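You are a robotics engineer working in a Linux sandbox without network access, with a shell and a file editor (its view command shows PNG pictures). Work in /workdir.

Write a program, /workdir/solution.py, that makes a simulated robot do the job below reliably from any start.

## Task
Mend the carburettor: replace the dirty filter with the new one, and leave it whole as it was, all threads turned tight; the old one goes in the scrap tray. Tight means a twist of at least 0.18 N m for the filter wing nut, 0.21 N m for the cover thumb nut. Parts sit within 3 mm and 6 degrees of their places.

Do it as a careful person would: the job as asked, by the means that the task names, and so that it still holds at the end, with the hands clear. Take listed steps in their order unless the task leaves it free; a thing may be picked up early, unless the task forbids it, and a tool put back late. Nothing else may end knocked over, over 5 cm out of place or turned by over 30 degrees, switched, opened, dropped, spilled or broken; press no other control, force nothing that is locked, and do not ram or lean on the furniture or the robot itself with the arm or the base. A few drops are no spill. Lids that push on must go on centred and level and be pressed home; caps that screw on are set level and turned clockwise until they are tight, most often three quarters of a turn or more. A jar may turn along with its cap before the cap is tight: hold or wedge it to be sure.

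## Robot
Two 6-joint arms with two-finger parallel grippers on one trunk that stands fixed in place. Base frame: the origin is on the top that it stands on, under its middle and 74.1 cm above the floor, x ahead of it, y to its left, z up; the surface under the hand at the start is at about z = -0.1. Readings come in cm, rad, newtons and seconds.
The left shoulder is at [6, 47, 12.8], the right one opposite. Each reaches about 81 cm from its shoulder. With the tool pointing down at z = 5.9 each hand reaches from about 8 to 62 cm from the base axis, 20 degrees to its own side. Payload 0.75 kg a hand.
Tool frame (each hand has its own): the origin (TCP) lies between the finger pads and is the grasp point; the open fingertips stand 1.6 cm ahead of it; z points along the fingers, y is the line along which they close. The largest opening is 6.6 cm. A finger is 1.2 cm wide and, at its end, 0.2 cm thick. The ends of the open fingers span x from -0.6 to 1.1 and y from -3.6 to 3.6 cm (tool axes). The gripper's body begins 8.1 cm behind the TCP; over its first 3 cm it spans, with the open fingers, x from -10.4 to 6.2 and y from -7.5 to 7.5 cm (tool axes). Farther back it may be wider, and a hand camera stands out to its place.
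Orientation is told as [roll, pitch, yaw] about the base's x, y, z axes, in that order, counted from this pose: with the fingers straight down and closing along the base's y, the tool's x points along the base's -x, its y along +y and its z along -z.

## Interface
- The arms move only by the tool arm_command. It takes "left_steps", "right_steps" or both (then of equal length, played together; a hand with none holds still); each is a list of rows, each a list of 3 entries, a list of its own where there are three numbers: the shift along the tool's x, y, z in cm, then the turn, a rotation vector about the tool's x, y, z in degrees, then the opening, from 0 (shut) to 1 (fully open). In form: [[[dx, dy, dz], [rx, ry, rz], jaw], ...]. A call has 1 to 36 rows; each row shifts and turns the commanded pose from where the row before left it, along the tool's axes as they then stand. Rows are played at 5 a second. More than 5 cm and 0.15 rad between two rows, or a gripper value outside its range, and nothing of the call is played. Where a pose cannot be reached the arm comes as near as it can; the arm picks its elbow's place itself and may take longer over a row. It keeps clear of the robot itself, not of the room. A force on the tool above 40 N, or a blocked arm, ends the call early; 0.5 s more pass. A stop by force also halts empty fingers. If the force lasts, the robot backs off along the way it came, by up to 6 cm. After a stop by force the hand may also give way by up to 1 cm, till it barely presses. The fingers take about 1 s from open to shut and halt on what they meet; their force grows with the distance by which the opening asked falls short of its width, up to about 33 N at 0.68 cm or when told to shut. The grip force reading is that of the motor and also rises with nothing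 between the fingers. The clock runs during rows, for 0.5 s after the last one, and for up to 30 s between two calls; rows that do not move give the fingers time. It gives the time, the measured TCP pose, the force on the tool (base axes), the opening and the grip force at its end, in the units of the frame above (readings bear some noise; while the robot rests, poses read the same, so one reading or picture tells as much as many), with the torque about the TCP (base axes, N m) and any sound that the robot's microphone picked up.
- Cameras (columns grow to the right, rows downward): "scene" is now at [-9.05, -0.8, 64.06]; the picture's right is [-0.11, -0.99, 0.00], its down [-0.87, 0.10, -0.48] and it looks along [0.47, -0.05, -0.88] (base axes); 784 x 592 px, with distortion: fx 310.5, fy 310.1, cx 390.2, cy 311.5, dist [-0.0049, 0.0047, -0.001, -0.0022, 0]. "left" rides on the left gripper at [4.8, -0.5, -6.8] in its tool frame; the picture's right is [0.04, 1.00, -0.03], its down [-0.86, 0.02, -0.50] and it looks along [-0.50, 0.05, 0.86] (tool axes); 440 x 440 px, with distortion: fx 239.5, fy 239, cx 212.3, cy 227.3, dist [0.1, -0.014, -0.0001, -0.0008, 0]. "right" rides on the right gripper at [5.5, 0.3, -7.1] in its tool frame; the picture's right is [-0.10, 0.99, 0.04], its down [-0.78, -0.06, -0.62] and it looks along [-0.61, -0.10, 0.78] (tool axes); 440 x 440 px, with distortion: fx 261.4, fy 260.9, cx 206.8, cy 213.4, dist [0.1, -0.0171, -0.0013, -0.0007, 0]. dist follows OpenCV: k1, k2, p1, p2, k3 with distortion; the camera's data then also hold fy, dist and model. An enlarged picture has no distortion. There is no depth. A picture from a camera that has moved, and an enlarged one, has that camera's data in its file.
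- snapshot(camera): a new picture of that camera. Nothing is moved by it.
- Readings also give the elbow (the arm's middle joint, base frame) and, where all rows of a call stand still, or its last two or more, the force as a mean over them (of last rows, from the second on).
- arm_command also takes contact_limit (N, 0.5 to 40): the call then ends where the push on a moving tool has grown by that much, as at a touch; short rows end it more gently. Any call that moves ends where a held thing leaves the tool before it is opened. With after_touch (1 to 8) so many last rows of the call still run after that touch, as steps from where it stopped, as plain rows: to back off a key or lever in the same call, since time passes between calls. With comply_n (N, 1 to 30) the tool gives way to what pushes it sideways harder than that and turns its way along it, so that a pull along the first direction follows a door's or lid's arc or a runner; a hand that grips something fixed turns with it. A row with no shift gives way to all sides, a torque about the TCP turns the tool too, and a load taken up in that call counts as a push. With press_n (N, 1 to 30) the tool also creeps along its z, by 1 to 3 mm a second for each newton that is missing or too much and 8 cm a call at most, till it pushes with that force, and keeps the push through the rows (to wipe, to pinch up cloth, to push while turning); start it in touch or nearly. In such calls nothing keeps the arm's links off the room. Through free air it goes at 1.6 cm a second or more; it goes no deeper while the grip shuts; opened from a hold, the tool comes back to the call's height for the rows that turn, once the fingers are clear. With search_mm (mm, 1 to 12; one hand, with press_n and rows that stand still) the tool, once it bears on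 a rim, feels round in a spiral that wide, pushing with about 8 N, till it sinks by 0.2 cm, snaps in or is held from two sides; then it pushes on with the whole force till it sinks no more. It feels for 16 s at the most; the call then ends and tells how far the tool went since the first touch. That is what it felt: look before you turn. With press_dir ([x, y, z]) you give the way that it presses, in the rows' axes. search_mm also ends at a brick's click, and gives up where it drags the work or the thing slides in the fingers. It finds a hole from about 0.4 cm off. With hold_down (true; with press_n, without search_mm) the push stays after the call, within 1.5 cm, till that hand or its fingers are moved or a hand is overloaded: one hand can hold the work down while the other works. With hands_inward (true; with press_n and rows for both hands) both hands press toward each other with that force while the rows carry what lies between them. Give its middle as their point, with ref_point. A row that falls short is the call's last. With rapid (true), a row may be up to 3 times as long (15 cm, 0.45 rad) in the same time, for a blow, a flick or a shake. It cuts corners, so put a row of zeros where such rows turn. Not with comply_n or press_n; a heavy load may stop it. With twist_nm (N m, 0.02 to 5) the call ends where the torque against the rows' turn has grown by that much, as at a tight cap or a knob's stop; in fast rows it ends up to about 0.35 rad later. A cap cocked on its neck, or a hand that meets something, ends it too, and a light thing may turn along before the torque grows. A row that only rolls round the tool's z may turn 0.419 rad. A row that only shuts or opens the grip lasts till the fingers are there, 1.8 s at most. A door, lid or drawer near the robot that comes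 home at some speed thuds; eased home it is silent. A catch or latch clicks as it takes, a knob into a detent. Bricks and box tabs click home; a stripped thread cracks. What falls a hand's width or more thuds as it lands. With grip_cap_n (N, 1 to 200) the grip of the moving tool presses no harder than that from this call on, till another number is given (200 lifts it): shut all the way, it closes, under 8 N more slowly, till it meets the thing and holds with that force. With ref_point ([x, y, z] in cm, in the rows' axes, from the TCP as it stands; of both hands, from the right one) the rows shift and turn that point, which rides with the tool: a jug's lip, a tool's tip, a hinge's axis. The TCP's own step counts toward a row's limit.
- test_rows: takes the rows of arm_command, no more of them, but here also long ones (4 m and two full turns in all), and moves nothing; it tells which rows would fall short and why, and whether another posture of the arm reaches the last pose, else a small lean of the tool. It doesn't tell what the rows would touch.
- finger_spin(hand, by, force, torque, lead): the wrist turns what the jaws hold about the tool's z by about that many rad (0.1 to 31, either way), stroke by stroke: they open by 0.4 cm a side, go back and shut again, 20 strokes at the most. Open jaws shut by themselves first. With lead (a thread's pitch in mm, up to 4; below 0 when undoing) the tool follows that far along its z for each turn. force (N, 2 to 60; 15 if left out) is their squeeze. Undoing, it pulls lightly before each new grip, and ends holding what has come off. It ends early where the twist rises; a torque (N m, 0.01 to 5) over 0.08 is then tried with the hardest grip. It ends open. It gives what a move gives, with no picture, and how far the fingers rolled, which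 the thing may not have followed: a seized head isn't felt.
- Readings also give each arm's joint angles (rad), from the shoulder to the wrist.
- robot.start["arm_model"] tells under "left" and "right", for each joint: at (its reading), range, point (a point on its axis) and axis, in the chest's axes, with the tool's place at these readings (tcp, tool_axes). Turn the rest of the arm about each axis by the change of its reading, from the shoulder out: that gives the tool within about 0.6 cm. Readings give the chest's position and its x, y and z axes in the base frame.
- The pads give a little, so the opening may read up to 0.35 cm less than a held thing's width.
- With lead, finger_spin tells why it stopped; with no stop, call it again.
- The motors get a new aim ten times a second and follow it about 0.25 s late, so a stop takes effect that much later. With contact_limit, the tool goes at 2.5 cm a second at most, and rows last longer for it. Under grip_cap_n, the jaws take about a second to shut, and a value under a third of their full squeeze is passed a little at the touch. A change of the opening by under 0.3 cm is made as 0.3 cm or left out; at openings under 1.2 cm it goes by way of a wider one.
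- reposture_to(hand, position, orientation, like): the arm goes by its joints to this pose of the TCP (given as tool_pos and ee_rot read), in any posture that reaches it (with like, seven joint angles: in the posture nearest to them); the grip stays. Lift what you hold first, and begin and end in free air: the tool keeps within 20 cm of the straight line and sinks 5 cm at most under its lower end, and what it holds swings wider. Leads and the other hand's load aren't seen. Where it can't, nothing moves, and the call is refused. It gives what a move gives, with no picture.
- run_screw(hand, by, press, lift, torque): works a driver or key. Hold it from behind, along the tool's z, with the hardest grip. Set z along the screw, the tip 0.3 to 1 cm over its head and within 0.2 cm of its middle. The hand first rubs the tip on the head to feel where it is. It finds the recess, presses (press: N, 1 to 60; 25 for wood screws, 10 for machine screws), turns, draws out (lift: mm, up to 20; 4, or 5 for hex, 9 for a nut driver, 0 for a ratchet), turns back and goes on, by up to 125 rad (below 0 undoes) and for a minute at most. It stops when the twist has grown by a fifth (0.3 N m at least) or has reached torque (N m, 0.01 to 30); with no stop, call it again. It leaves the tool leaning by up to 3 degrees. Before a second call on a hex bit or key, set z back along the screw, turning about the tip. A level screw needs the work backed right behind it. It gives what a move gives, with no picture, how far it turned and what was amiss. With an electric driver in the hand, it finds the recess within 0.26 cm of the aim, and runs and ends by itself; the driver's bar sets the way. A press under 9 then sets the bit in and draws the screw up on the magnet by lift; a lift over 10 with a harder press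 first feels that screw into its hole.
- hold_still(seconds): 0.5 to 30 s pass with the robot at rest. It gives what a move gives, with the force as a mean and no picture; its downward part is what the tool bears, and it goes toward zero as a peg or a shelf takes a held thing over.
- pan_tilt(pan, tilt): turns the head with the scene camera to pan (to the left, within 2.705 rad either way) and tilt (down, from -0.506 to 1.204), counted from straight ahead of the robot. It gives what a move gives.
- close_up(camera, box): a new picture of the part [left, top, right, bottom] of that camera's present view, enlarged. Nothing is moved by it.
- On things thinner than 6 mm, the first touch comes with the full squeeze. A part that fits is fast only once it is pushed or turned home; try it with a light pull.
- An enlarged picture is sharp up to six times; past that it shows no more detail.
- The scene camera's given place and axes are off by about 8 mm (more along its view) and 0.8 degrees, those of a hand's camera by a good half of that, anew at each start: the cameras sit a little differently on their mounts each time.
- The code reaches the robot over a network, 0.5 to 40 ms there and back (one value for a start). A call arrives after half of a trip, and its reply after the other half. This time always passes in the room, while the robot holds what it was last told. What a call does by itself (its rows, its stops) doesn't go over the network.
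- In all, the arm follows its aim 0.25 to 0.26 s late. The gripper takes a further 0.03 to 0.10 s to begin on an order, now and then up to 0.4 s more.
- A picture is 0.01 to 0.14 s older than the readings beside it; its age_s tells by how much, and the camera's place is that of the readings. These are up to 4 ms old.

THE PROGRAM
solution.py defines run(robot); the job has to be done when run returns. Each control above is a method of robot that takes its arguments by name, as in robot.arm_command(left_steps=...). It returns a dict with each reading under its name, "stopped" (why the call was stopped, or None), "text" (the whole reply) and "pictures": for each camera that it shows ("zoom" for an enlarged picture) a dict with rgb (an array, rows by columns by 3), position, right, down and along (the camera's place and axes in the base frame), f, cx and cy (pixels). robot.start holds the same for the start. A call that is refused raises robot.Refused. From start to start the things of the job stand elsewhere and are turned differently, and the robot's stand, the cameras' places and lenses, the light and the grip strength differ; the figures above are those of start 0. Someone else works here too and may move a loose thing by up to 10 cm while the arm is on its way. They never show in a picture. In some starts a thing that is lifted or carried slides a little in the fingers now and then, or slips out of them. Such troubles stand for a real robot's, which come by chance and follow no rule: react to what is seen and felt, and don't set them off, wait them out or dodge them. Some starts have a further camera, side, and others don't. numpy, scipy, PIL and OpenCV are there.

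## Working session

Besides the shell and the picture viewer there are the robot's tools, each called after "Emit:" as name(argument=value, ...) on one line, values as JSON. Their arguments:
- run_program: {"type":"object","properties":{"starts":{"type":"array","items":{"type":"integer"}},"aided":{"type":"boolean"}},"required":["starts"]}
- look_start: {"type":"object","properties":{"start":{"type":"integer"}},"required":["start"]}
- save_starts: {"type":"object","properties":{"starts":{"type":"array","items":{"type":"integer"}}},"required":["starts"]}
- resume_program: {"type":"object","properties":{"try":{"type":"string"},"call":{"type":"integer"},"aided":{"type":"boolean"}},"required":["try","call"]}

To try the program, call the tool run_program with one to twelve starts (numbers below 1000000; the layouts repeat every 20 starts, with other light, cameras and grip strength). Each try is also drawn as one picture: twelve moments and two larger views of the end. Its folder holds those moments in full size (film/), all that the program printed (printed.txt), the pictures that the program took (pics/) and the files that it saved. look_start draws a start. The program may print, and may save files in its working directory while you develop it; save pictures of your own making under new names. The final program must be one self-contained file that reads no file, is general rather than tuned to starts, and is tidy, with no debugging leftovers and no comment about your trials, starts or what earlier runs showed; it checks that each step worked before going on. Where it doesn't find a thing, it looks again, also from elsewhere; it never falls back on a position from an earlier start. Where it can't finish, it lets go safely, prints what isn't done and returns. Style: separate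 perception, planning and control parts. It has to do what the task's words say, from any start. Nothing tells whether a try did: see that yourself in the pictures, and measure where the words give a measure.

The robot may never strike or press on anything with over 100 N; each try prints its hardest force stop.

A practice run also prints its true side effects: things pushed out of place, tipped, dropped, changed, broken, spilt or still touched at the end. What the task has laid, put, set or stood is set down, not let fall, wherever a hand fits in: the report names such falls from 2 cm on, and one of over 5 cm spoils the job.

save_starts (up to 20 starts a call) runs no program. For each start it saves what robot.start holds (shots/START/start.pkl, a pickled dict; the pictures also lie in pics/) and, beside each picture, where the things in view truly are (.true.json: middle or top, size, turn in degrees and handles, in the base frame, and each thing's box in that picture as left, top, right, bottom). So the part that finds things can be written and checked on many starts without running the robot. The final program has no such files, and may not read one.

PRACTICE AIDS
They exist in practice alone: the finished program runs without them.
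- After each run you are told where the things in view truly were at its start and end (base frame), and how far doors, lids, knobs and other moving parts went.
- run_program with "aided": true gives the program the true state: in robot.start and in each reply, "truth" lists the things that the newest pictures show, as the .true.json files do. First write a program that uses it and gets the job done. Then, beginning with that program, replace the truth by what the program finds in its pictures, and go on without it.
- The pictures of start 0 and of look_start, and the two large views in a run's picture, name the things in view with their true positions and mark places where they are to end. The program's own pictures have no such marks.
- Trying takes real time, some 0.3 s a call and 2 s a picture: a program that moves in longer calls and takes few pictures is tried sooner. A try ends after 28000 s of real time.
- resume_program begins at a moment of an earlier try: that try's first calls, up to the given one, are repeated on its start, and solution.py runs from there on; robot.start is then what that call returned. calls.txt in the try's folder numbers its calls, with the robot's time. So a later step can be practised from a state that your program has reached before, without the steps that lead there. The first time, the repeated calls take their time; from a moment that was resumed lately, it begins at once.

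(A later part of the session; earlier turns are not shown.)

```bash
cd /workdir && ls && ls src dev && wc -l src/*.py && cat src/00_head.py src/10_shapes.py
```

```text
dev
pics
runs
shots
solution.py
src
start0
dev:
base0.py
base1.py
cal0.pkl
cal20.pkl
cal40.pkl
calib1.py
calib2.py
fric.py
fric2.py
layouts.py
mont.py
off.py
plotfr.py

src:
00_head.py
10_shapes.py
20_perception.py
30_planning.py
40_control.py
  130 src/00_head.py
  168 src/10_shapes.py
  243 src/20_perception.py
  227 src/30_planning.py
  169 src/40_control.py
  937 total
"""Change the air filter of a mower carburettor with a two-armed robot.

The file has five parts: models (the arms' kinematics and the things' shapes),
perception (shapes fitted to pictures, calibration of the arms), planning (clear
hand poses, routes and parking places), control (one arm's moves) and the job.
Lengths are in cm, angles in rad, poses are 4 x 4 matrices in the base frame.
"""
import itertools
from dataclasses import dataclass, field, replace

import cv2
import numpy as np
from scipy.optimize import least_squares
from scipy.spatial import ConvexHull
from scipy.spatial.transform import Rotation

DEG = np.pi / 180
UP = np.array([0.0, 0.0, 1.0])


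class Trouble(Exception):
    """A step did not work."""


class Dropped(Trouble):
    """The held part has left the fingers."""


# ======================================================================================
# Models: poses and kinematics
# ======================================================================================

def pose(position=(0, 0, 0), turn=(0, 0, 0)):
    """The pose at a position, turned by a rotation vector."""
    matrix = np.eye(4)
    matrix[:3, :3] = cv2.Rodrigues(np.array(turn, float))[0]
    matrix[:3, 3] = position
    return matrix


def about_y(angle):
    return pose(turn=(0, angle, 0))


def about_z(angle):
    return pose(turn=(0, 0, angle))


def inverse(matrix):
    return np.linalg.inv(matrix)


def apply(matrix, points):
    return np.asarray(points, float) @ matrix[:3, :3].T + matrix[:3, 3]


def turn_of(matrix):
    return Rotation.from_matrix(matrix[:3, :3]).as_rotvec()


def nudged(matrix, shift=(0, 0, 0), turn=(0, 0, 0)):
    """The pose shifted, and turned about its own origin, along the base's axes."""
    result = pose(turn=turn) @ matrix
    result[:3, 3] = matrix[:3, 3] + shift
    return result


def norm(vectors):
    return np.linalg.norm(vectors, axis=-1)


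def bearing(vector):
    return np.arctan2(vector[1], vector[0])


def heading(angle):
    return np.array([np.cos(angle), np.sin(angle), 0.0])


def wrap(angle, period=2 * np.pi):
    return (angle + period / 2) % period - period / 2


def jacobian(function, x, step=1e-5):
    value = function(x)
    return np.array([(function(x + step * e) - value) / step for e in np.eye(len(x))]).T


class Kinematics:
    """One arm: nominal, as the robot reads it, and true, as calibrated."""

    UPPER_ARM, FOREARM, HAND = 30.585, 30.0, 20.0
    ELBOW_CRANK = 0.196
    LOWEST = np.array([-2.9, -1.4, 0.24, -2.8, 0.25, -2.92])
    HIGHEST = np.array([2.9, 1.36, 2.7, 2.8, 2.17, 2.92])

    def __init__(self, shoulder):
        self.shoulder = shoulder
        self.offsets = np.zeros(6)
        self.shift = np.zeros(3)
        self.camera_error = np.eye(4)

    def nominal_pose(self, q):
        elbow = pose(self.shoulder, q[0] * UP) @ about_y(q[1])
        wrist = elbow @ pose(self.UPPER_ARM * UP, (0, q[2], 0)) @ pose(self.FOREARM * UP, q[3] * UP)
        return wrist @ about_y(q[4]) @ pose(self.HAND * UP, q[5] * UP)

    def nominal_joints(self, tool):
        a, b = self.UPPER_ARM, self.FOREARM
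        wrist = tool[:3, 3] - self.HAND * tool[:3, 2] - self.shoulder
        span = np.clip(norm(wrist), 1.0, a + b - 1e-3)
        pitch = np.arccos(wrist[2] / norm(wrist)) - np.arccos((a * a + span ** 2 - b * b) / (2 * a * span))
        bend = np.arccos((span ** 2 - a * a - b * b) / (2 * a * b))
        m = (about_z(bearing(wrist)) @ about_y(pitch + bend)).T @ tool
        return np.array([bearing(wrist), pitch, bend, np.arctan2(m[1, 2], m[0, 2]),
                         np.arccos(np.clip(m[2, 2], -1, 1)), np.arctan2(m[2, 1], -m[2, 0])])

    def true_pose(self, q):
        return pose(self.shift) @ self.nominal_pose(q + self.offsets)

    def true_joints(self, tool):
        return self.nominal_joints(pose(-self.shift) @ tool) - self.offsets

    def reaches(self, tool):
        q = self.true_joints(tool)
        return bool(np.all(q > self.LOWEST) and np.all(q < self.HIGHEST))

    def true_camera(self, q, given):
        """Where the hand's camera truly is when the robot gives its pose as `given`."""
        return self.true_pose(q) @ self.camera_error @ inverse(self.nominal_pose(q)) @ given


# ======================================================================================
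# Models: shapes of the things
# ======================================================================================

def lathe(*profile, sides=40):
    """Corners of a body of revolution from (radius, height) pairs."""
    angles = np.arange(sides) * 2 * np.pi / sides
    return np.array([(r * np.cos(a), r * np.sin(a), z) for r, z in profile for a in angles])


def cylinder(radius, bottom, top, sides=40):
    return lathe((radius, bottom), (radius, top), sides=sides)


def slab(outline, thickness):
    """Corners of an outline in the x-z plane, thickened along y."""
    return np.array([(x, side * thickness / 2, z) for x, z in outline for side in (-1, 1)])


def rectangle(length, width, height):
    return np.array([(x * length / 2, y * width / 2, height) for x, y in ((1, 1), (-1, 1), (-1, -1), (1, -1))])


class Solid:
    """A convex body, with a colour if it has a dependable one."""

    def __init__(self, corners, colour=None):
        hull = ConvexHull(corners)
        self.corners, self.colour = corners, colour
        self.planes = np.unique(hull.equations.round(6), axis=0)
        self.edges = []
        for face, neighbours in enumerate(hull.neighbors):
            for opposite, other in enumerate(neighbours):
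                a, b = hull.equations[[face, other], :3]
                if face < other and a @ b < 1 - 1e-6:
                    start, end = corners[np.delete(hull.simplices[face], opposite)]
                    self.edges.append((start, end, a, b, a @ b < 0.75, 1.0))

    def entry(self, eye, rays):
        """At what multiple of each ray it enters the body; infinite if it misses."""
        along = rays @ self.planes[:, :3].T + 1e-12
        crossing = -(self.planes[:, :3] @ eye + self.planes[:, 3] + 0.02) / along
        enter = np.where(along < 0, crossing, 0).max(axis=1)
        leave = np.where(along > 0, crossing, np.inf).min(axis=1)
        return np.where(enter < leave, enter, np.inf)


def mark(loop, facing=1, weight=3.0):
    """Edges of a closed line, such as a hole's rim, on an upper or a lower face."""
    return [(a, b, facing * UP, facing * UP, True, weight) for a, b in zip(loop, np.roll(loop, 1, axis=0))]


class Shape:
    """A thing made of solids; its origin is the middle of its foot.

    `period` is the turn about its axis after which it looks the same, 0 if it is round.
    """

    def __init__(self, solids, marks=(), period=0.0):
        self.solids, self.period = solids, period
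        edges = [edge for solid in solids for edge in solid.edges] + list(marks)
        self.starts, self.ends, self.faces_a, self.faces_b, self.sharp, self.weights = map(np.array, zip(*edges))
        self.corners = np.vstack([solid.corners for solid in solids])
        low, high = self.corners.min(axis=0), self.corners.max(axis=0)
        self.middle, self.size, self.height = (low + high) / 2, (high - low).max(), high[2]

    def entries(self, eye, points):
        return np.array([solid.entry(eye, points - eye) for solid in self.solids])

    def hides(self, eye, points):
        return self.entries(eye, points).min(axis=0) < 1

    def outline(self, eye, count):
        """Points and directions of the edges that are seen from the eye."""
        front_a = np.sum((eye - self.starts) * self.faces_a, axis=1) > 0
        front_b = np.sum((eye - self.starts) * self.faces_b, axis=1) > 0
        drawn = (front_a != front_b) | (self.sharp & front_a)
        starts, spans = self.starts[drawn], (self.ends - self.starts)[drawn]
        lengths = self.weights[drawn] * norm(np.cross(starts - eye, spans)) / norm(starts - eye) ** 2
        spread = np.interp((np.arange(count) + 0.5) / count * lengths.sum(),
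                           np.r_[0, np.cumsum(lengths)], np.arange(len(lengths) + 1))
        index = spread.astype(int)
        points = starts[index] + (spread - index)[:, None] * spans[index]
        seen = ~self.hides(eye, points)
        return points[seen], spans[index][seen]

    def patches(self, eye):
        """For each colour, surface points of that colour that are seen from the eye."""
        patches = {}
        for index, solid in enumerate(self.solids):
            if solid.colour:
                picks = solid.corners[np.arange(24) * 37 % len(solid.corners)]
                middle = solid.corners.mean(axis=0)
                inside = middle + np.linspace(0.3, 0.85, 24)[:, None] * (picks - middle)
                entries = self.entries(eye, inside)
                first = entries.argmin(axis=0) == index
                if first.sum() >= 3:
                    patches[solid.colour] = eye + (inside - eye)[first] * entries[index, first, None]
        return patches


SEAT_HEIGHT, FILTER_HEIGHT, COVER_HEIGHT, STUD_HEIGHT = 8.8, 5.8, 9.2, 18.7


def thumb_nut_solid(foot=0.0):
    return Solid(lathe((1.4, 0), (1.6, 0.2), (1.6, 1.45), (1.47, 1.6), sides=10) + foot * UP, "dark")


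def brass_ring(height, facing=1):
    return mark(lathe((0.525, height)), facing) + mark(lathe((0.325, height)), facing, 1.5)


def cover_solids(foot=0.0):
    return [Solid(lathe((4.3, 0), (4.3, 6.6), (4.2, 7.0), (3.9, 7.3), (2.0, 7.6)) + foot * UP, "red"),
            Solid(lathe((2.0, 7.6), (2.0, 9.1), (1.9, COVER_HEIGHT)) + foot * UP)]


def filter_shape(colour):
    return Shape([Solid(cylinder(2.8, 0, 0.4)), Solid(cylinder(2.72, 0.3, 5.5), colour),
                  Solid(cylinder(2.8, 5.4, FILTER_HEIGHT))], mark(lathe((0.43, FILTER_HEIGHT)), weight=5.0))


def wing_nut_shape():
    wing = slab([(0.6, 0.1), (0.9, 0.1), (1.7, 0.7), (1.9, 1.25), (1.8, 1.6), (1.4, 1.7), (1.0, 1.5), (0.6, 0.9)], 0.32)
    return Shape([Solid(cylinder(0.8, 0, 0.8)), Solid(wing), Solid(wing * (-1, 1, 1))],
                 mark(lathe((0.425, 0.8))) + mark(lathe((0.425, 0)), -1), period=np.pi)


def fingers_shape(gap):
    """The two fingers in the tool's frame, a little oversized, as they hide things from the camera."""
    sections = ((1.85, -0.8, 0.8, 0.5), (-3.0, -2.1, 2.2, 2.4), (-6.0, -2.9, 3.6, 2.8))
    finger = np.array([(x, gap / 2 + y, z) for z, left, right, thick in sections
                       for x in (left, right) for y in (-0.15, thick)])
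    return Shape([Solid(finger), Solid(finger * (1, -1, 1))])


DISH = Solid(cylinder(4.75, 8.4, 9.4))
CARBURETTOR = Shape([DISH, *cover_solids(SEAT_HEIGHT), thumb_nut_solid(18.05)], brass_ring(19.65), period=36 * DEG)
TRAY = Shape([Solid(np.vstack([rectangle(13, 11, 0), rectangle(13, 11, 3.2)]), "blue")],
             mark(rectangle(12, 10, 3.2), weight=0.5), period=np.pi)
LEAFLET = Shape([Solid(slab([(0, 0.3), (15, 26.3), (0.1, 0.3)], 42))], period=2 * np.pi)


@dataclass(frozen=True)
class Part:
    """A loose part and how it is held."""
    name: str
    shape: Shape
    seat: float          # height of its foot over the table when it is fitted
    grip_height: float   # height of the finger pads over its foot
    grip_width: float
    grip_force: float
    pitch: float = 0.0   # of its thread, if it is a nut

    @property
    def lean(self):
        """How far it may lean on the stud."""
        return 5 * DEG if self.pitch else 0.0


THUMB_NUT = Part("thumb nut", Shape([thumb_nut_solid()], brass_ring(1.6) + brass_ring(0, -1), period=36 * DEG),
                 SEAT_HEIGHT + COVER_HEIGHT, 1.0, 2.95, 30, pitch=0.1)
WING_NUT = Part("wing nut", wing_nut_shape(), SEAT_HEIGHT + FILTER_HEIGHT, 0.75, 1.45, 30, pitch=0.125)
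COVER = Part("cover", Shape(cover_solids(), mark(lathe((0.37, COVER_HEIGHT)), weight=5.0)), SEAT_HEIGHT, 8.65, 3.9, 28)
DIRTY_FILTER = Part("dirty filter", filter_shape("dark"), SEAT_HEIGHT, 4.6, 5.5, 18)
NEW_FILTER = Part("new filter", filter_shape("yellow"), SEAT_HEIGHT, 4.6, 5.5, 18)
```

```bash
cd /workdir && cat src/20_perception.py
```

```text
# ======================================================================================
# Perception: shapes fitted to pictures
# ======================================================================================

HUES = {"red": (0, 24), "yellow": (42, 17), "blue": (215, 28)}
STANDING = (2.0, 2.0, 0.1, 0.2 * DEG, 0.2 * DEG, 20 * DEG)
ROUGHLY_STANDING = (2.0, 2.0, 1.0, 4 * DEG, 4 * DEG, 20 * DEG)


def given_pose(data):
    """The pose that the robot gives for a picture's camera."""
    axes = np.array([data["right"], data["down"], data["along"]]).T
    return pose(data["position"], Rotation.from_matrix(axes).as_rotvec())


class Picture:
    """An undistorted picture with its camera's pose and what stands in front of the lens."""

    def __init__(self, data, camera, blockers=(), joints=None):
        self.rgb = data["rgb"].astype(np.float32)
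        self.focal, self.centre = data["f"], np.array([data["cx"], data["cy"]])
        self.given, self.camera, self.eye = given_pose(data), camera, camera[:3, 3]
        self.blockers, self.joints = blockers, joints
        self.maps = {}

    def project(self, points, camera=None):
        camera = self.camera if camera is None else camera
        local = (points - camera[:3, 3]) @ camera[:3, :3]
        return local[..., :2] / np.maximum(local[..., 2:], 0.1) * self.focal + self.centre

    def pixels_per_cm(self, point):
        return self.focal / max((point - self.eye) @ self.camera[:3, 2], 1.0)

    def shows(self, points):
        pixels = self.project(points)
        shown = np.all((pixels > 2) & (pixels < np.array(self.rgb.shape[1::-1]) - 3), axis=1)
        for shape, place in self.blockers:
            shown &= ~shape.hides(apply(inverse(place), self.eye), apply(inverse(place), points))
        return shown

    def edge_map(self, blur):
        """Twice the edges' angle at each pixel as a complex number; its size nears 1 at a clear edge."""
        blur = 1.3 ** round(np.log(max(blur, 0.7)) / np.log(1.3))
        if blur not in self.maps:
            dy, dx = np.gradient(cv2.GaussianBlur(self.rgb, (0, 0), blur) * blur, axis=(0, 1))
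            doubled = np.sum((dx + 1j * dy) ** 2, axis=2)
            self.maps[blur] = np.pad(doubled / (np.abs(doubled) + 40), 1).astype(np.complex64)
        return self.maps[blur]

    def colour_map(self, colour):
        if colour not in self.maps:
            smooth = cv2.GaussianBlur(self.rgb, (0, 0), 1.0)
            hue, saturation, value = cv2.split(cv2.cvtColor(smooth, cv2.COLOR_RGB2HSV))
            if colour == "dark":
                found = value < 0.6 * np.percentile(value, 85)
            else:
                middle, spread = HUES[colour]
                found = (np.abs(wrap(hue - middle, 360)) < spread) & (saturation > 0.38) & (value > 25)
            self.maps[colour] = np.pad(found, 1)
        return self.maps[colour]

    def sample(self, padded_map, points):
        pixels = np.clip(self.project(points) + 1.5, 0, np.array(padded_map.shape[::-1]) - 1).astype(np.int32)
        return padded_map[pixels[..., 1], pixels[..., 0]]

    def outline(self, shape, place, count):
        """The shape's edge points that show here, their normals in the picture, and their share of all."""
        points, spans = shape.outline(apply(inverse(place), self.eye), count)
        shown = self.shows(apply(place, points))
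        points, spans = points[shown], spans[shown]
        along = self.project(apply(place, points + 0.01 * spans)) - self.project(apply(place, points))
        return points, along[:, ::-1] * (1, -1) / (norm(along)[:, None] + 1e-12), shown.mean()


@dataclass
class Sighting:
    """Where a shape was seen, how well it fits, and the edge points that say so."""
    place: np.ndarray
    score: float
    picture: Picture
    points: np.ndarray
    normals: np.ndarray
    pixels: np.ndarray

    def misfit(self, place, camera=None):
        return np.sum((self.picture.project(apply(place, self.points), camera) - self.pixels) * self.normals, axis=1)


def likeness(picture, shape, place, shifts, blur_cm, count):
    """How well the shape's edges and colours match the picture at each shift from the place, up to 1."""
    points, normals, share = picture.outline(shape, place, count)
    if share < 0.25 or len(points) < 8:
        return np.zeros(len(shifts))
    edges = picture.edge_map(blur_cm * picture.pixels_per_cm(apply(place, shape.middle)))
    expected = (normals[:, 0] - 1j * normals[:, 1]) ** 2
    score = (picture.sample(edges, apply(place, points) + shifts[:, None]) @ expected).real / len(points)
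    for colour, patch in shape.patches(apply(inverse(place), picture.eye)).items():
        patch = apply(place, patch)
        patch = patch[picture.shows(patch)]
        if len(patch) >= 3:
            coloured = picture.sample(picture.colour_map(colour), patch + shifts[:, None]).mean(axis=1)
            score *= np.minimum(0.3 + coloured, 1)
    return score * min(0.5 + share, 1)


def match_edges(picture, shape, place, reach):
    """Pair the shape's edge points with the picture's best edge within `reach` pixels across them."""
    points, normals, _ = picture.outline(shape, place, 260)
    pixels = picture.project(apply(place, points))
    if len(points) == 0:
        return points, normals, pixels
    across = np.arange(-reach - 2, reach + 2.1, 0.5)
    along = np.arange(-2, 3)[:, None, None] * normals[:, ::-1] * (1, -1)
    grid = ((pixels + along)[:, :, None] + across[:, None] * normals[:, None]).astype(np.float32)
    profiles = np.mean([cv2.remap(picture.rgb, g, None, cv2.INTER_LINEAR, borderMode=cv2.BORDER_REPLICATE)
                        for g in grid], axis=0)
    slopes = norm(profiles[:, 4:] - profiles[:, :-4])
    before, here, after, across = slopes[:, :-2], slopes[:, 1:-1], slopes[:, 2:], across[3:-3]
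    merit = (here >= before) & (here > after)
    best = np.arange(len(points)), (merit * here / (here + 25) * np.exp(-(across / reach) ** 2)).argmax(axis=1)
    clear = merit[best] & (here[best] > 5)
    fraction = (after - before)[best] / (4 * (2 * here - before - after)[best] + 1e-6)
    pixels = pixels + (across[best[1]] + fraction)[:, None] * normals
    return points[clear], normals[clear], pixels[clear]


def refine(picture, shape, guess, freedom, slack):
    """Fit the shape's pose to the edges near the guess; `freedom` is how far each coordinate may go."""
    pivot = pose(shape.middle)
    scale = picture.pixels_per_cm(apply(guess, shape.middle))

    def placed(x):
        return nudged(guess @ pivot, *np.split(x * freedom, 2)) @ inverse(pivot)

    x = np.zeros(6)
    for reach in np.maximum(slack * scale * np.array([1.0, 0.7, 0.45, 0.25, 0.15]), 2.5):
        sighting = Sighting(guess, 0.0, picture, *match_edges(picture, shape, placed(x), reach))
        if len(sighting.points) < 15:
            return sighting
        slope = jacobian(lambda v: sighting.misfit(placed(v)), x)
        for _ in range(5):
            misfit = sighting.misfit(placed(x))
            weighted = slope.T / (1 + (misfit / (0.25 * reach)) ** 2) / reach ** 2
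            x = x - np.linalg.solve(weighted @ slope + np.eye(6), weighted @ misfit + x)
    score = likeness(picture, shape, placed(x), np.zeros((1, 3)), slack / 8, 200)[0]
    return replace(sighting, place=placed(x), score=score)


def spins(shape, place, step):
    """The place turned about the vertical in all the ways that look different."""
    upright = abs(place[2, 2]) > 0.99
    period = shape.period if upright else 2 * np.pi
    count = int(np.ceil(period * min(shape.size / 2 / step, 7))) or 1
    return [nudged(place, turn=period * i / count * UP) for i in range(count)]


def locate(picture, shape, guess, radius, freedom=STANDING, step=None, heights=(0.0,), turned=True, allowed=None):
    """The best sighting of the shape within `radius` of the guess, or None.

    `allowed` may tell for an array of foot positions which of them are possible.
    """
    step = step or min(shape.size, 16) / 24
    tile = min(radius, 0.12 * norm(guess[:3, 3] - picture.eye))
    ticks = np.arange(-np.ceil(tile / step), np.ceil(tile / step) + 1) * step
    shifts = np.array(list(itertools.product(ticks, ticks, heights)))
    ticks = np.arange(-round(radius / tile / 2 - 1e-6), round(radius / tile / 2 - 1e-6) + 1) * 2 * tile
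    candidates = []
    for x, y in itertools.product(ticks, ticks):
        centre = nudged(guess, (x, y, 0))
        usable = shifts[norm(shifts[:, :2] + (x, y)) <= radius + step]
        if allowed:
            usable = usable[allowed(centre[:3, 3] + usable)]
        for place in (spins(shape, centre, step) if turned else [centre]) if len(usable) else ():
            scores = likeness(picture, shape, place, usable, 0.5 * step, 90)
            candidates.append((scores.max(), nudged(place, usable[scores.argmax()])))
    candidates.sort(key=lambda candidate: -candidate[0])
    sightings = [refine(picture, shape, place, np.array(freedom), 1.5 * step)
                 for score, place in candidates[:5] if score > max(0.1, 0.75 * candidates[0][0])]
    return max(sightings, key=lambda sighting: sighting.score, default=None)


class Camera:
    """Takes enlarged pictures of chosen spots."""

    def __init__(self, robot, name, data):
        self.robot, self.name = robot, name
        self.focal, self.centre = data["f"], np.array([data["cx"], data["cy"]])
        self.size = np.array(data["rgb"].shape[1::-1])

    def close_up(self, camera, point, radius):
        local = apply(inverse(camera), point)
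        depth = max(local[2], 1.0)
        half = np.clip(self.focal * radius * norm(local) / depth ** 2 / self.size[1], 1 / 12, 1 / 2) * self.size
        middle = np.clip(local[:2] / depth * self.focal + self.centre, half, self.size - half)
        box = [int(round(v)) for v in (*(middle - half), *(middle + half))]
        return self.robot.close_up(camera=self.name, box=box)["pictures"]["zoom"]


class SceneCamera(Camera):
    """The camera on the mast; `shift` brings what it sees into line with the arms."""

    def __init__(self, robot):
        super().__init__(robot, "scene", robot.start["pictures"]["scene"])
        self.given, self.shift = given_pose(robot.start["pictures"]["scene"]), np.zeros(3)

    def turn(self, pan, tilt):
        """Turn the head and take a picture of all that it sees."""
        self.robot.pan_tilt(pan=pan, tilt=tilt)
        return self.look(np.zeros(3), np.inf)

    def look(self, point, radius, blockers=()):
        data = self.close_up(pose(self.shift) @ self.given, point, radius)
        self.given = given_pose(data)
        return Picture(data, pose(self.shift) @ self.given, blockers)


def calibrate(kinematics, mount, sightings):
    """Fit an arm's joint offsets and its camera's seat to sightings of one fixed, upright thing.

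    Returns the thing's place and each sighting's median misfit in pixels.
    """
    spread = np.r_[np.array([1, 1, 4, 4, 3]) * DEG, [0.4] * 3, [0.6 * DEG] * 3, [3.0] * 3]
    first = sightings[0].place[:3, 3]
    yaws = [bearing(sighting.place[:, 0]) for sighting in sightings]

    def misfits(x):
        offsets, seat, lean, moved = np.split(x * spread, [5, 8, 11])
        kinematics.offsets = np.r_[0, offsets]
        kinematics.camera_error = mount @ pose(seat, lean) @ inverse(mount)
        return [s.misfit(pose(first + moved, yaw * UP), kinematics.true_camera(s.picture.joints, s.picture.given))
                for s, yaw in zip(sightings, yaws)]

    def residuals(x, softness):
        misfit = np.concatenate(misfits(x))
        return np.r_[0.5 * misfit / (1 + (misfit / softness) ** 2) ** 0.4, x]

    x = np.zeros(len(spread))
    for softness in (50.0, 1.0):
        x = least_squares(residuals, x, args=(softness,), max_nfev=20).x
    errors = [np.median(np.abs(misfit)) for misfit in misfits(x)]
    return pose(first + (x * spread)[11:], yaws[-1] * UP), errors
```

```bash
cd /workdir && cat src/30_planning.py src/40_control.py
```

```text
# ======================================================================================
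# Planning: clear hand poses, routes and parking places
# ======================================================================================

OPEN = 6.6            # the fingers' widest gap
PADS = 0.9            # how far ahead of the TCP the middle of a grip lies
ROLLS = np.arange(-160, 161, 20) * DEG
TILTS = np.arange(0, 41, 10) * DEG

MAST = [Solid(cylinder(4.7, -1, 10, sides=12)),
        Solid(np.vstack([lathe((2.4, 8), sides=12), lathe((2.4, 55), sides=12) + (-14, 0, 0)]))]
ARM_BASE = Solid(cylinder(9.0, -14, 4, sides=12))
EASEL = Solid(slab([(-0.5, 0), (14.5, 27), (20, 27), (20, 0)], 43))
BODY = [Solid(cylinder(9.0, 0, 1.2, sides=12)), Solid(cylinder(6.0, 0, 9.4, sides=12))]
STUD = Solid(cylinder(1.5, 0, STUD_HEIGHT, sides=12))


def hand_pose(position, yaw, tilt=0.0):
    """A pose with the fingers closing level; they point down, and by `tilt` along the yaw."""
    return pose(position, yaw * UP) @ about_y(np.pi - tilt)


def yaw_and_tilt(tool):
    yaw = bearing(tool[:, 1]) - np.pi / 2
    return yaw, np.arctan2(tool[:3, 2] @ heading(yaw), -tool[2, 2])


def grip_pose(part, foot, yaw, tilt=0.0):
    """The hand's pose for holding an upright part that stands at `foot`."""
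    return hand_pose(foot + part.grip_height * UP, yaw, tilt) @ pose(-PADS * UP)


def hover_pose(grip):
    """From here the hand looks at a part before it closes in."""
    return nudged(grip @ pose(-3 * UP), 2 * UP)


def hand_spheres(gap):
    """Spheres (x, y, z, radius) that fill the gripper, in the tool's frame."""
    sections = ((1.3, -0.35, 0.35, 0.3), (0, -0.6, 0.6, 0.45), (-2, -1.0, 1.0, 0.8), (-4, -1.3, 1.4, 1.1),
                (-6.3, -1.6, 2.1, 1.3))
    fingers = [(x, side * (gap / 2 + r), z, r) for z, left, right, r in sections
               for x in (left, right) for side in (-1, 1)]
    rail = [(x, y, -9.7, 1.8) for x in (-1, 1) for y in (-6, -3, 0, 3, 6)]
    cameras = [(5.3, 0, -7.2, 1.5), (3.2, 0, -8.5, 1.2), (-8, 0, -12.6, 3.2), (-4.5, 0, -12.5, 2.4)]
    return np.array(fingers + rail + cameras + [(0, 0, z, 4.0) for z in (-13.5, -17, -20.5)])


def bulk(shape):
    """Corners of a coarse prism round a part."""
    return cylinder(norm(shape.corners[:, :2]).max() * 1.03, 0, shape.height, sides=12)


@dataclass
class World:
    """What is known of the bench. A part that is held or lost has no place."""
    carburettor: np.ndarray
    leaflet: np.ndarray
    tray: np.ndarray
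    shoulders: list
    fitted: list = field(default_factory=lambda: [DIRTY_FILTER, WING_NUT, COVER, THUMB_NUT])
    places: dict = field(default_factory=dict)

    @property
    def axis(self):
        """Where the stud's axis meets the table."""
        return self.carburettor[:3, 3]

    def obstacles(self, ignore=()):
        """(solid, place) pairs of everything but the ignored parts, "stud" or "tray"."""
        found = [(solid, np.eye(4)) for solid in MAST] + [(ARM_BASE, pose(s)) for s in self.shoulders]
        found += [(EASEL, self.leaflet)] + [(solid, self.carburettor) for solid in BODY]
        if "stud" not in ignore:
            found.append((STUD, self.carburettor))
            found += [(BULKS[part], pose(self.axis + part.seat * UP)) for part in self.fitted]
        if "tray" not in ignore:
            found.append((TRAY.solids[0], self.tray))
        return found + [(BULKS[part], place) for part, place in self.places.items() if part not in ignore]


BULKS = {part: Solid(bulk(part.shape)) for part in (THUMB_NUT, COVER, WING_NUT, DIRTY_FILTER, NEW_FILTER)}


@dataclass
class Site:
    """Where a part is taken from or put: its foot, how far it must be lifted there, and what it meets."""
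    foot: np.ndarray
    lift: float = 3.0
    on: str = "table"


def stud_site(world, part):
    return Site(world.axis + part.seat * UP, STUD_HEIGHT + 1.2 - part.seat, "stud")


def tray_site(world):
    return Site(apply(world.tray, 0.4 * UP), 5.0, "tray")


class Planner:
    """Plans for one arm among fixed obstacles; `load` are points of what it holds, in the tool's frame."""

    def __init__(self, kinematics, obstacles, gap=OPEN, load=()):
        self.kinematics = kinematics
        self.planes = np.vstack([solid.planes @ inverse(place) for solid, place in obstacles])
        self.firsts = np.cumsum([0] + [len(solid.planes) for solid, _ in obstacles[:-1]])
        self.spheres = np.vstack([hand_spheres(gap)] + [(*point, 0.0) for point in load])

    def distances(self, points):
        heights = points @ self.planes[:, :3].T + self.planes[:, 3]
        return np.maximum.reduceat(heights, self.firsts, axis=1).min(axis=1)

    def clearance(self, tool):
        q = self.kinematics.true_joints(tool)
        forearm = heading(q[0]) * np.sin(q[1] + q[2]) + UP * np.cos(q[1] + q[2])
        arm = apply(tool, -Kinematics.HAND * UP) - np.outer((6, 12, 18), forearm)
        distances = self.distances(np.vstack([apply(tool, self.spheres[:, :3]), arm]))
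        return (distances - np.r_[self.spheres[:, 3], 4, 4, 3]).min()

    def outward(self, point):
        return bearing(point - self.kinematics.shoulder)

    def within_reach(self, tool, most_lean):
        """The pose, leant outward about the TCP no more than it takes to reach it; None if that fails."""
        sideways = heading(self.outward(tool[:3, 3]) - np.pi / 2)
        leant = (nudged(tool, turn=lean * sideways) for lean in np.arange(0, most_lean + 1e-6, DEG))
        return next(filter(self.kinematics.reaches, leant), None)

    def room(self, tools, most_lean=0.0):
        """The least clearance of these poses; minus infinity if one is out of reach."""
        least = np.inf
        for tool in tools:
            tool = self.within_reach(tool, most_lean)
            if tool is None:
                return -np.inf
            least = min(least, self.clearance(tool))
        return least

    def route(self, start, goal):
        """Poses along a clear way: up, round the shoulder (drawn in if need be), and down."""
        shoulder = self.kinematics.shoulder * (1, 1, 0)

        def polar(tool):
            yaw, tilt = yaw_and_tilt(tool)
            out = self.outward(tool[:3, 3])
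            return np.array([norm(tool[:2, 3] - shoulder[:2]), out, tool[2, 3], wrap(yaw - out), tilt])

        def follow(corners, margin):
            path = []
            for a, b in zip(corners, corners[1:]):
                change = b - a
                steps = max(norm(change[:3] * (1, max(a[0], b[0]), 1)) / 1.8, np.abs(change[3:]).max() / 0.11)
                for radius, out, height, roll, tilt in np.linspace(a, b, int(np.ceil(steps)) + 1)[1:]:
                    tool = hand_pose(shoulder + radius * heading(out) + height * UP, out + roll, tilt)
                    path.append(self.within_reach(tool, 25 * DEG))
                    if path[-1] is None or self.clearance(path[-1]) < margin:
                        return None
            return path

        first, last = polar(start), polar(goal)
        tightest = min(self.clearance(start), self.clearance(goal)) - 0.4
        ways = itertools.product((2.5, 1.2), (None, 36, 27), (0, 3, 6, 10, 15, 20, 25))
        for margin, drawn_in, rise in ways:
            tops = [np.r_[end[:2], max(first[2], last[2]) + rise, end[3:]] for end in (first, last)]
            inner = [np.r_[min(top[0], drawn_in), top[1:]] for top in tops] if drawn_in else []
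            path = follow([first, tops[0], *inner, tops[1], last], min(margin, tightest))
            if path is not None:
                return path
        raise Trouble("no clear way for the arm")

    def best_yaw(self, part, site, tilt, yaws=None):
        """The hand's yaw with the most room for taking or putting the part there, or None."""
        out = self.outward(site.foot)
        best, best_merit = None, -np.inf
        for yaw in out + ROLLS if yaws is None else yaws:
            grip = grip_pose(part, site.foot, yaw, tilt)
            room = self.room([nudged(grip, site.lift * UP), hover_pose(grip), grip], part.lean)
            merit = min(room, 3.5) - 0.4 * abs(wrap(yaw - out))
            if room > 0.7 and merit > best_merit:
                best, best_merit = yaw, merit
        return best

    def stroke(self, part, site):
        """The widest span of yaws through which the hand can turn a nut there."""
        yaws = self.outward(site.foot) + ROLLS
        clear = [self.room([grip_pose(part, site.foot, yaw)], part.lean) > 1.2 for yaw in yaws]
        runs = [[yaw for yaw, _ in run] for ok, run in itertools.groupby(zip(yaws, clear), lambda pair: pair[1]) if ok]
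        longest = max(runs, key=len, default=[0.0])
        if longest[-1] - longest[0] < np.pi - 1e-6:
            raise Trouble(f"no room to turn the {part.name}")
        return longest[0], longest[-1]

    def viewpoints(self, mount, point, count):
        """Hand poses, as unlike each other as can be, from which its camera sees the point."""
        tools = []
        spots = ((0, -1, 13), (0, -3, 17), (-5, -3, 16), (5, -3, 16), (0, 2, 24))
        for roll, tilt, spot in itertools.product(ROLLS[1::2], np.arange(-30, 46, 15) * DEG, spots):
            tool = hand_pose((0, 0, 0), self.outward(point) + roll, tilt)
            tool[:3, 3] = point - apply(tool @ mount, spot)
            if self.room([tool]) > 4.0 and abs(wrap(yaw_and_tilt(tool)[0] - self.outward(tool[:3, 3]))) < ROLLS[-1]:
                tools.append(tool)
        if not tools:
            return []
        joints = np.array([self.kinematics.true_joints(tool) for tool in tools]) * (3, 2, 1, 2, 2, 0.8)
        chosen = [norm(joints - np.median(joints, axis=0)).argmin()]
        while len(chosen) < min(count, len(tools)):
            chosen.append(norm(joints[:, None] - joints[chosen]).min(axis=1).argmax())
        return [tools[index] for index in chosen]


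def free_spots(world, part, planner, near):
    """Bare places on the table between the arms with room round them, the nearest first."""
    spots = np.array(list(itertools.product(np.arange(6, 41, 2.0), np.arange(-36, 37, 2.0), [world.axis[2]])))
    room = planner.distances(spots + 0.5 * UP) - part.shape.size / 2
    from_shoulders = norm(spots[:, None, :2] - np.array(world.shoulders)[:, :2]).min(axis=1)
    cost = norm(spots[:, :2] - near[:2]) + 3 * np.maximum(7.5 - room, 0)
    usable = (room > 3.5) & (from_shoulders > 23)
    return [Site(spot) for spot in spots[usable][cost[usable].argsort()]]


def carry_tilt(world, kinematics, part, sites, tilts=TILTS):
    """The least tilt of the hand with which the arm can serve all the sites, or None."""
    planners = [Planner(kinematics, world.obstacles((part, site.on))) for site in sites]
    return next((tilt for tilt in tilts if all(planner.best_yaw(part, site, tilt) is not None
                                               for planner, site in zip(planners, sites))), None)


# ======================================================================================
# Control: the moves of one arm
# ======================================================================================

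class Arm:
    """Drives one arm by its joints, leading each by its sag and its friction."""

    SLIDING_LEAD = np.array([5.0, 10.5, 8.5, 1.5, 1.5, 5.0]) * 1e-3
    NUDGING_LEAD = np.array([4.5, 8.5, 6.0, 0.0, 0.0, 3.5]) * 1e-3
    CLOSE_ENOUGH = np.array([5.0, 8.0, np.inf, np.inf, np.inf, 30.0]) * 1e-3
    TOUCH = 8.0   # N read when the hand bears on something

    def __init__(self, robot, name):
        self.robot, self.name = robot, name
        start = robot.start
        self.kinematics = Kinematics(np.add(start["arm_model"][name]["point"][1], start["chest position"]).round(1))
        self.read(start)
        self.camera = Camera(robot, name, start["pictures"][name])
        self.mount = inverse(self.kinematics.nominal_pose(self.joints)) @ given_pose(start["pictures"][name])
        self.aim, self.aim_known = self.joints + self.sag(self.joints), False
        self.jaw = 1.0
        self.part, self.hold = None, None   # the held part and its pose in the tool's frame

    # ---- readings

    def read(self, reply):
        def reading(key):
            return np.array(reply[f"{self.name}_{key}"], float)

        side, crank = (-1 if self.name == "left" else 1), Kinematics.ELBOW_CRANK
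        angles = reading("joint angles")[[0, 1, 3, 4, 5, 6]] * (side, 1, 1, side, 1, side) + (0, crank, -crank, 0, 0, 0)
        tool = pose(reading("tool_pos"), Rotation.from_euler("xyz", reading("ee_rot")).as_rotvec()) @ about_y(np.pi)

        def disagreement(q):
            difference = inverse(tool) @ self.kinematics.nominal_pose(q)
            return np.r_[q - angles, difference[:3, 3] / 25, turn_of(difference)]

        self.joints = angles - np.linalg.lstsq(jacobian(disagreement, angles), disagreement(angles), rcond=None)[0]
        self.force, self.twist, self.gap = reading("ft_force"), reading("moment")[2], float(reading("finger_gap"))

    @property
    def tool(self):
        return self.kinematics.true_pose(self.joints)

    @property
    def height(self):
        return self.tool[2, 3]

    def look(self, point, radius, blockers=()):
        data = self.camera.close_up(self.tool @ self.kinematics.camera_error @ self.mount, point, radius)
        camera = self.kinematics.true_camera(self.joints, given_pose(data))
        return Picture(data, camera, [(fingers_shape(self.gap), self.tool), *blockers], self.joints)

    # ---- aims

    @staticmethod
    def sag(q):
        upper, fore = np.sin(q[1]), np.sin(q[1] + q[2])
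        return np.array([0, -13 * upper - 10 * fore, -12.3 * fore, 0, 0, 0]) * 1e-3

    @property
    def lead(self):
        return self.aim - self.sag(self.joints) - self.joints

    def play(self, aims, expected=None, **options):
        """Send aims for the joints as rows. True if they were stopped for the expected reason."""
        for first in range(0, len(aims), 36):
            rows = []
            for aim in aims[first:first + 36]:
                step = inverse(self.kinematics.nominal_pose(self.aim)) @ self.kinematics.nominal_pose(aim)
                rows.append([step[:3, 3].round(5).tolist(), (turn_of(step) / DEG).round(5).tolist(), self.jaw])
                self.aim = aim
            reply = self.robot.arm_command(**{f"{self.name}_steps": rows}, **options)
            self.read(reply)
            stop = reply["stopped"]
            if stop:
                self.aim, self.aim_known = self.joints + self.sag(self.joints), False
            if self.part and (self.gap < 0.15 or "left the tool" in (stop or "")):
                part, self.part = self.part, None
                raise Dropped(f"the {part.name} slipped from the fingers")
            if stop and not (expected and expected in stop):
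                raise Trouble(stop)
            if stop:
                return True
        return False

    def anchor(self):
        """In free air, give the robot an absolute aim, so that the relative rows count from a known one."""
        aim = np.clip(self.aim, Kinematics.LOWEST, Kinematics.HIGHEST)
        target = self.kinematics.nominal_pose(aim) @ about_y(np.pi)
        self.read(self.robot.reposture_to(hand=self.name, position=target[:3, 3].tolist(),
                                          orientation=Rotation.from_matrix(target[:3, :3]).as_euler("xyz").tolist()))
        self.aim, self.aim_known = aim, True

    def relax(self):
        self.play([self.joints + self.sag(self.joints)])

    # ---- moves

    def follow(self, path):
        lead, last, aims = self.lead, self.joints, []
        for tool in path:
            goal = self.kinematics.true_joints(tool)
            step = inverse(self.kinematics.true_pose(last)) @ tool
            for q in np.linspace(last, goal, 2 + int(max(norm(step[:3, 3]) / 2.5, norm(turn_of(step)) / 0.1)))[1:]:
                lead = np.clip(lead + 4 * (q - last), -self.SLIDING_LEAD, self.SLIDING_LEAD)
                aims.append(q + self.sag(q) + lead)
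                last = q
        self.play(aims)

    def glide(self, goal, step=0.7):
        start = self.tool
        change = inverse(start) @ goal
        shares = np.linspace(0, 1, 2 + int(norm(change[:3, 3]) / step))[1:]
        self.follow([start @ pose(change[:3, 3] * share, turn_of(change) * share) for share in shares])

    def settle(self, goal, across=0.1, upward=0.2, point=(0, 0, PADS)):
        """Nudge the joints until this point of the tool is where the goal has it.

        With `upward` None only the wrist is used, so that a downward push is kept.
        """
        target, joints = apply(goal, point), self.kinematics.true_joints(goal)
        for attempt in range(16):
            error = target - apply(self.tool, point)
            lenience = 1 + 0.06 * attempt
            if norm(error[:2]) < across * lenience and (upward is None or abs(error[2]) < upward * lenience):
                return
            slope = jacobian(lambda q: apply(self.kinematics.true_pose(q), point), self.joints)
            change, lead = np.zeros(6), self.lead
            if upward is not None:
                change = np.where(np.abs(joints - self.joints) > self.CLOSE_ENOUGH, joints - self.joints, 0)
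                rise = (error - slope @ change)[2]
                change[2] = rise / slope[2, 2] if abs(rise) > upward else 0
                lead[:3] *= np.where(change[:3] == 0, 0.7, 1)
            wrist = np.linalg.lstsq(slope[:2, 3:5], (error - slope @ change)[:2], rcond=None)[0]
            change[3:5] = np.where(np.abs(wrist) * Kinematics.HAND > 0.6 * across, np.clip(wrist, -0.03, 0.03), 0)
            way = np.sign(change)
            lead = np.where(way == 0, lead, way * np.maximum(way * lead - 0.4 * np.abs(change), self.NUDGING_LEAD))
            self.play([self.joints + self.sag(self.joints) + change + np.clip(lead, -0.03, 0.03)])
            if norm(self.force) > 22:
                return

    def lower(self, goal, across=np.inf, point=(0, 0, PADS)):
        """Step straight down toward the goal. True if the hand comes to bear on something."""
        height = self.height
        while height > goal[2, 3]:
            height -= 0.2
            self.glide(nudged(goal, (height - goal[2, 3]) * UP))
            self.settle(goal, across, None, point)
            if self.force[2] > self.TOUCH and self.height - height > 0.15:
                return True
        return False

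    def roll(self, angle, step=20 * DEG, **options):
        """Turn the hand about its own axis, clockwise from above. True if a twist stopped it."""
        turns = np.linspace(0, angle, 1 + int(np.ceil(abs(angle) / step)))[1:]
        return self.play([self.aim + (0, 0, 0, 0, 0, turn) for turn in turns], "torque", **options)

    # ---- fingers

    def open(self, gap=OPEN):
        self.part, self.jaw = None, min(gap / OPEN, 1.0)
        self.play([self.aim])

    def shut(self, force):
        self.jaw = 0.0
        self.play([self.aim], grip_cap_n=force)
```

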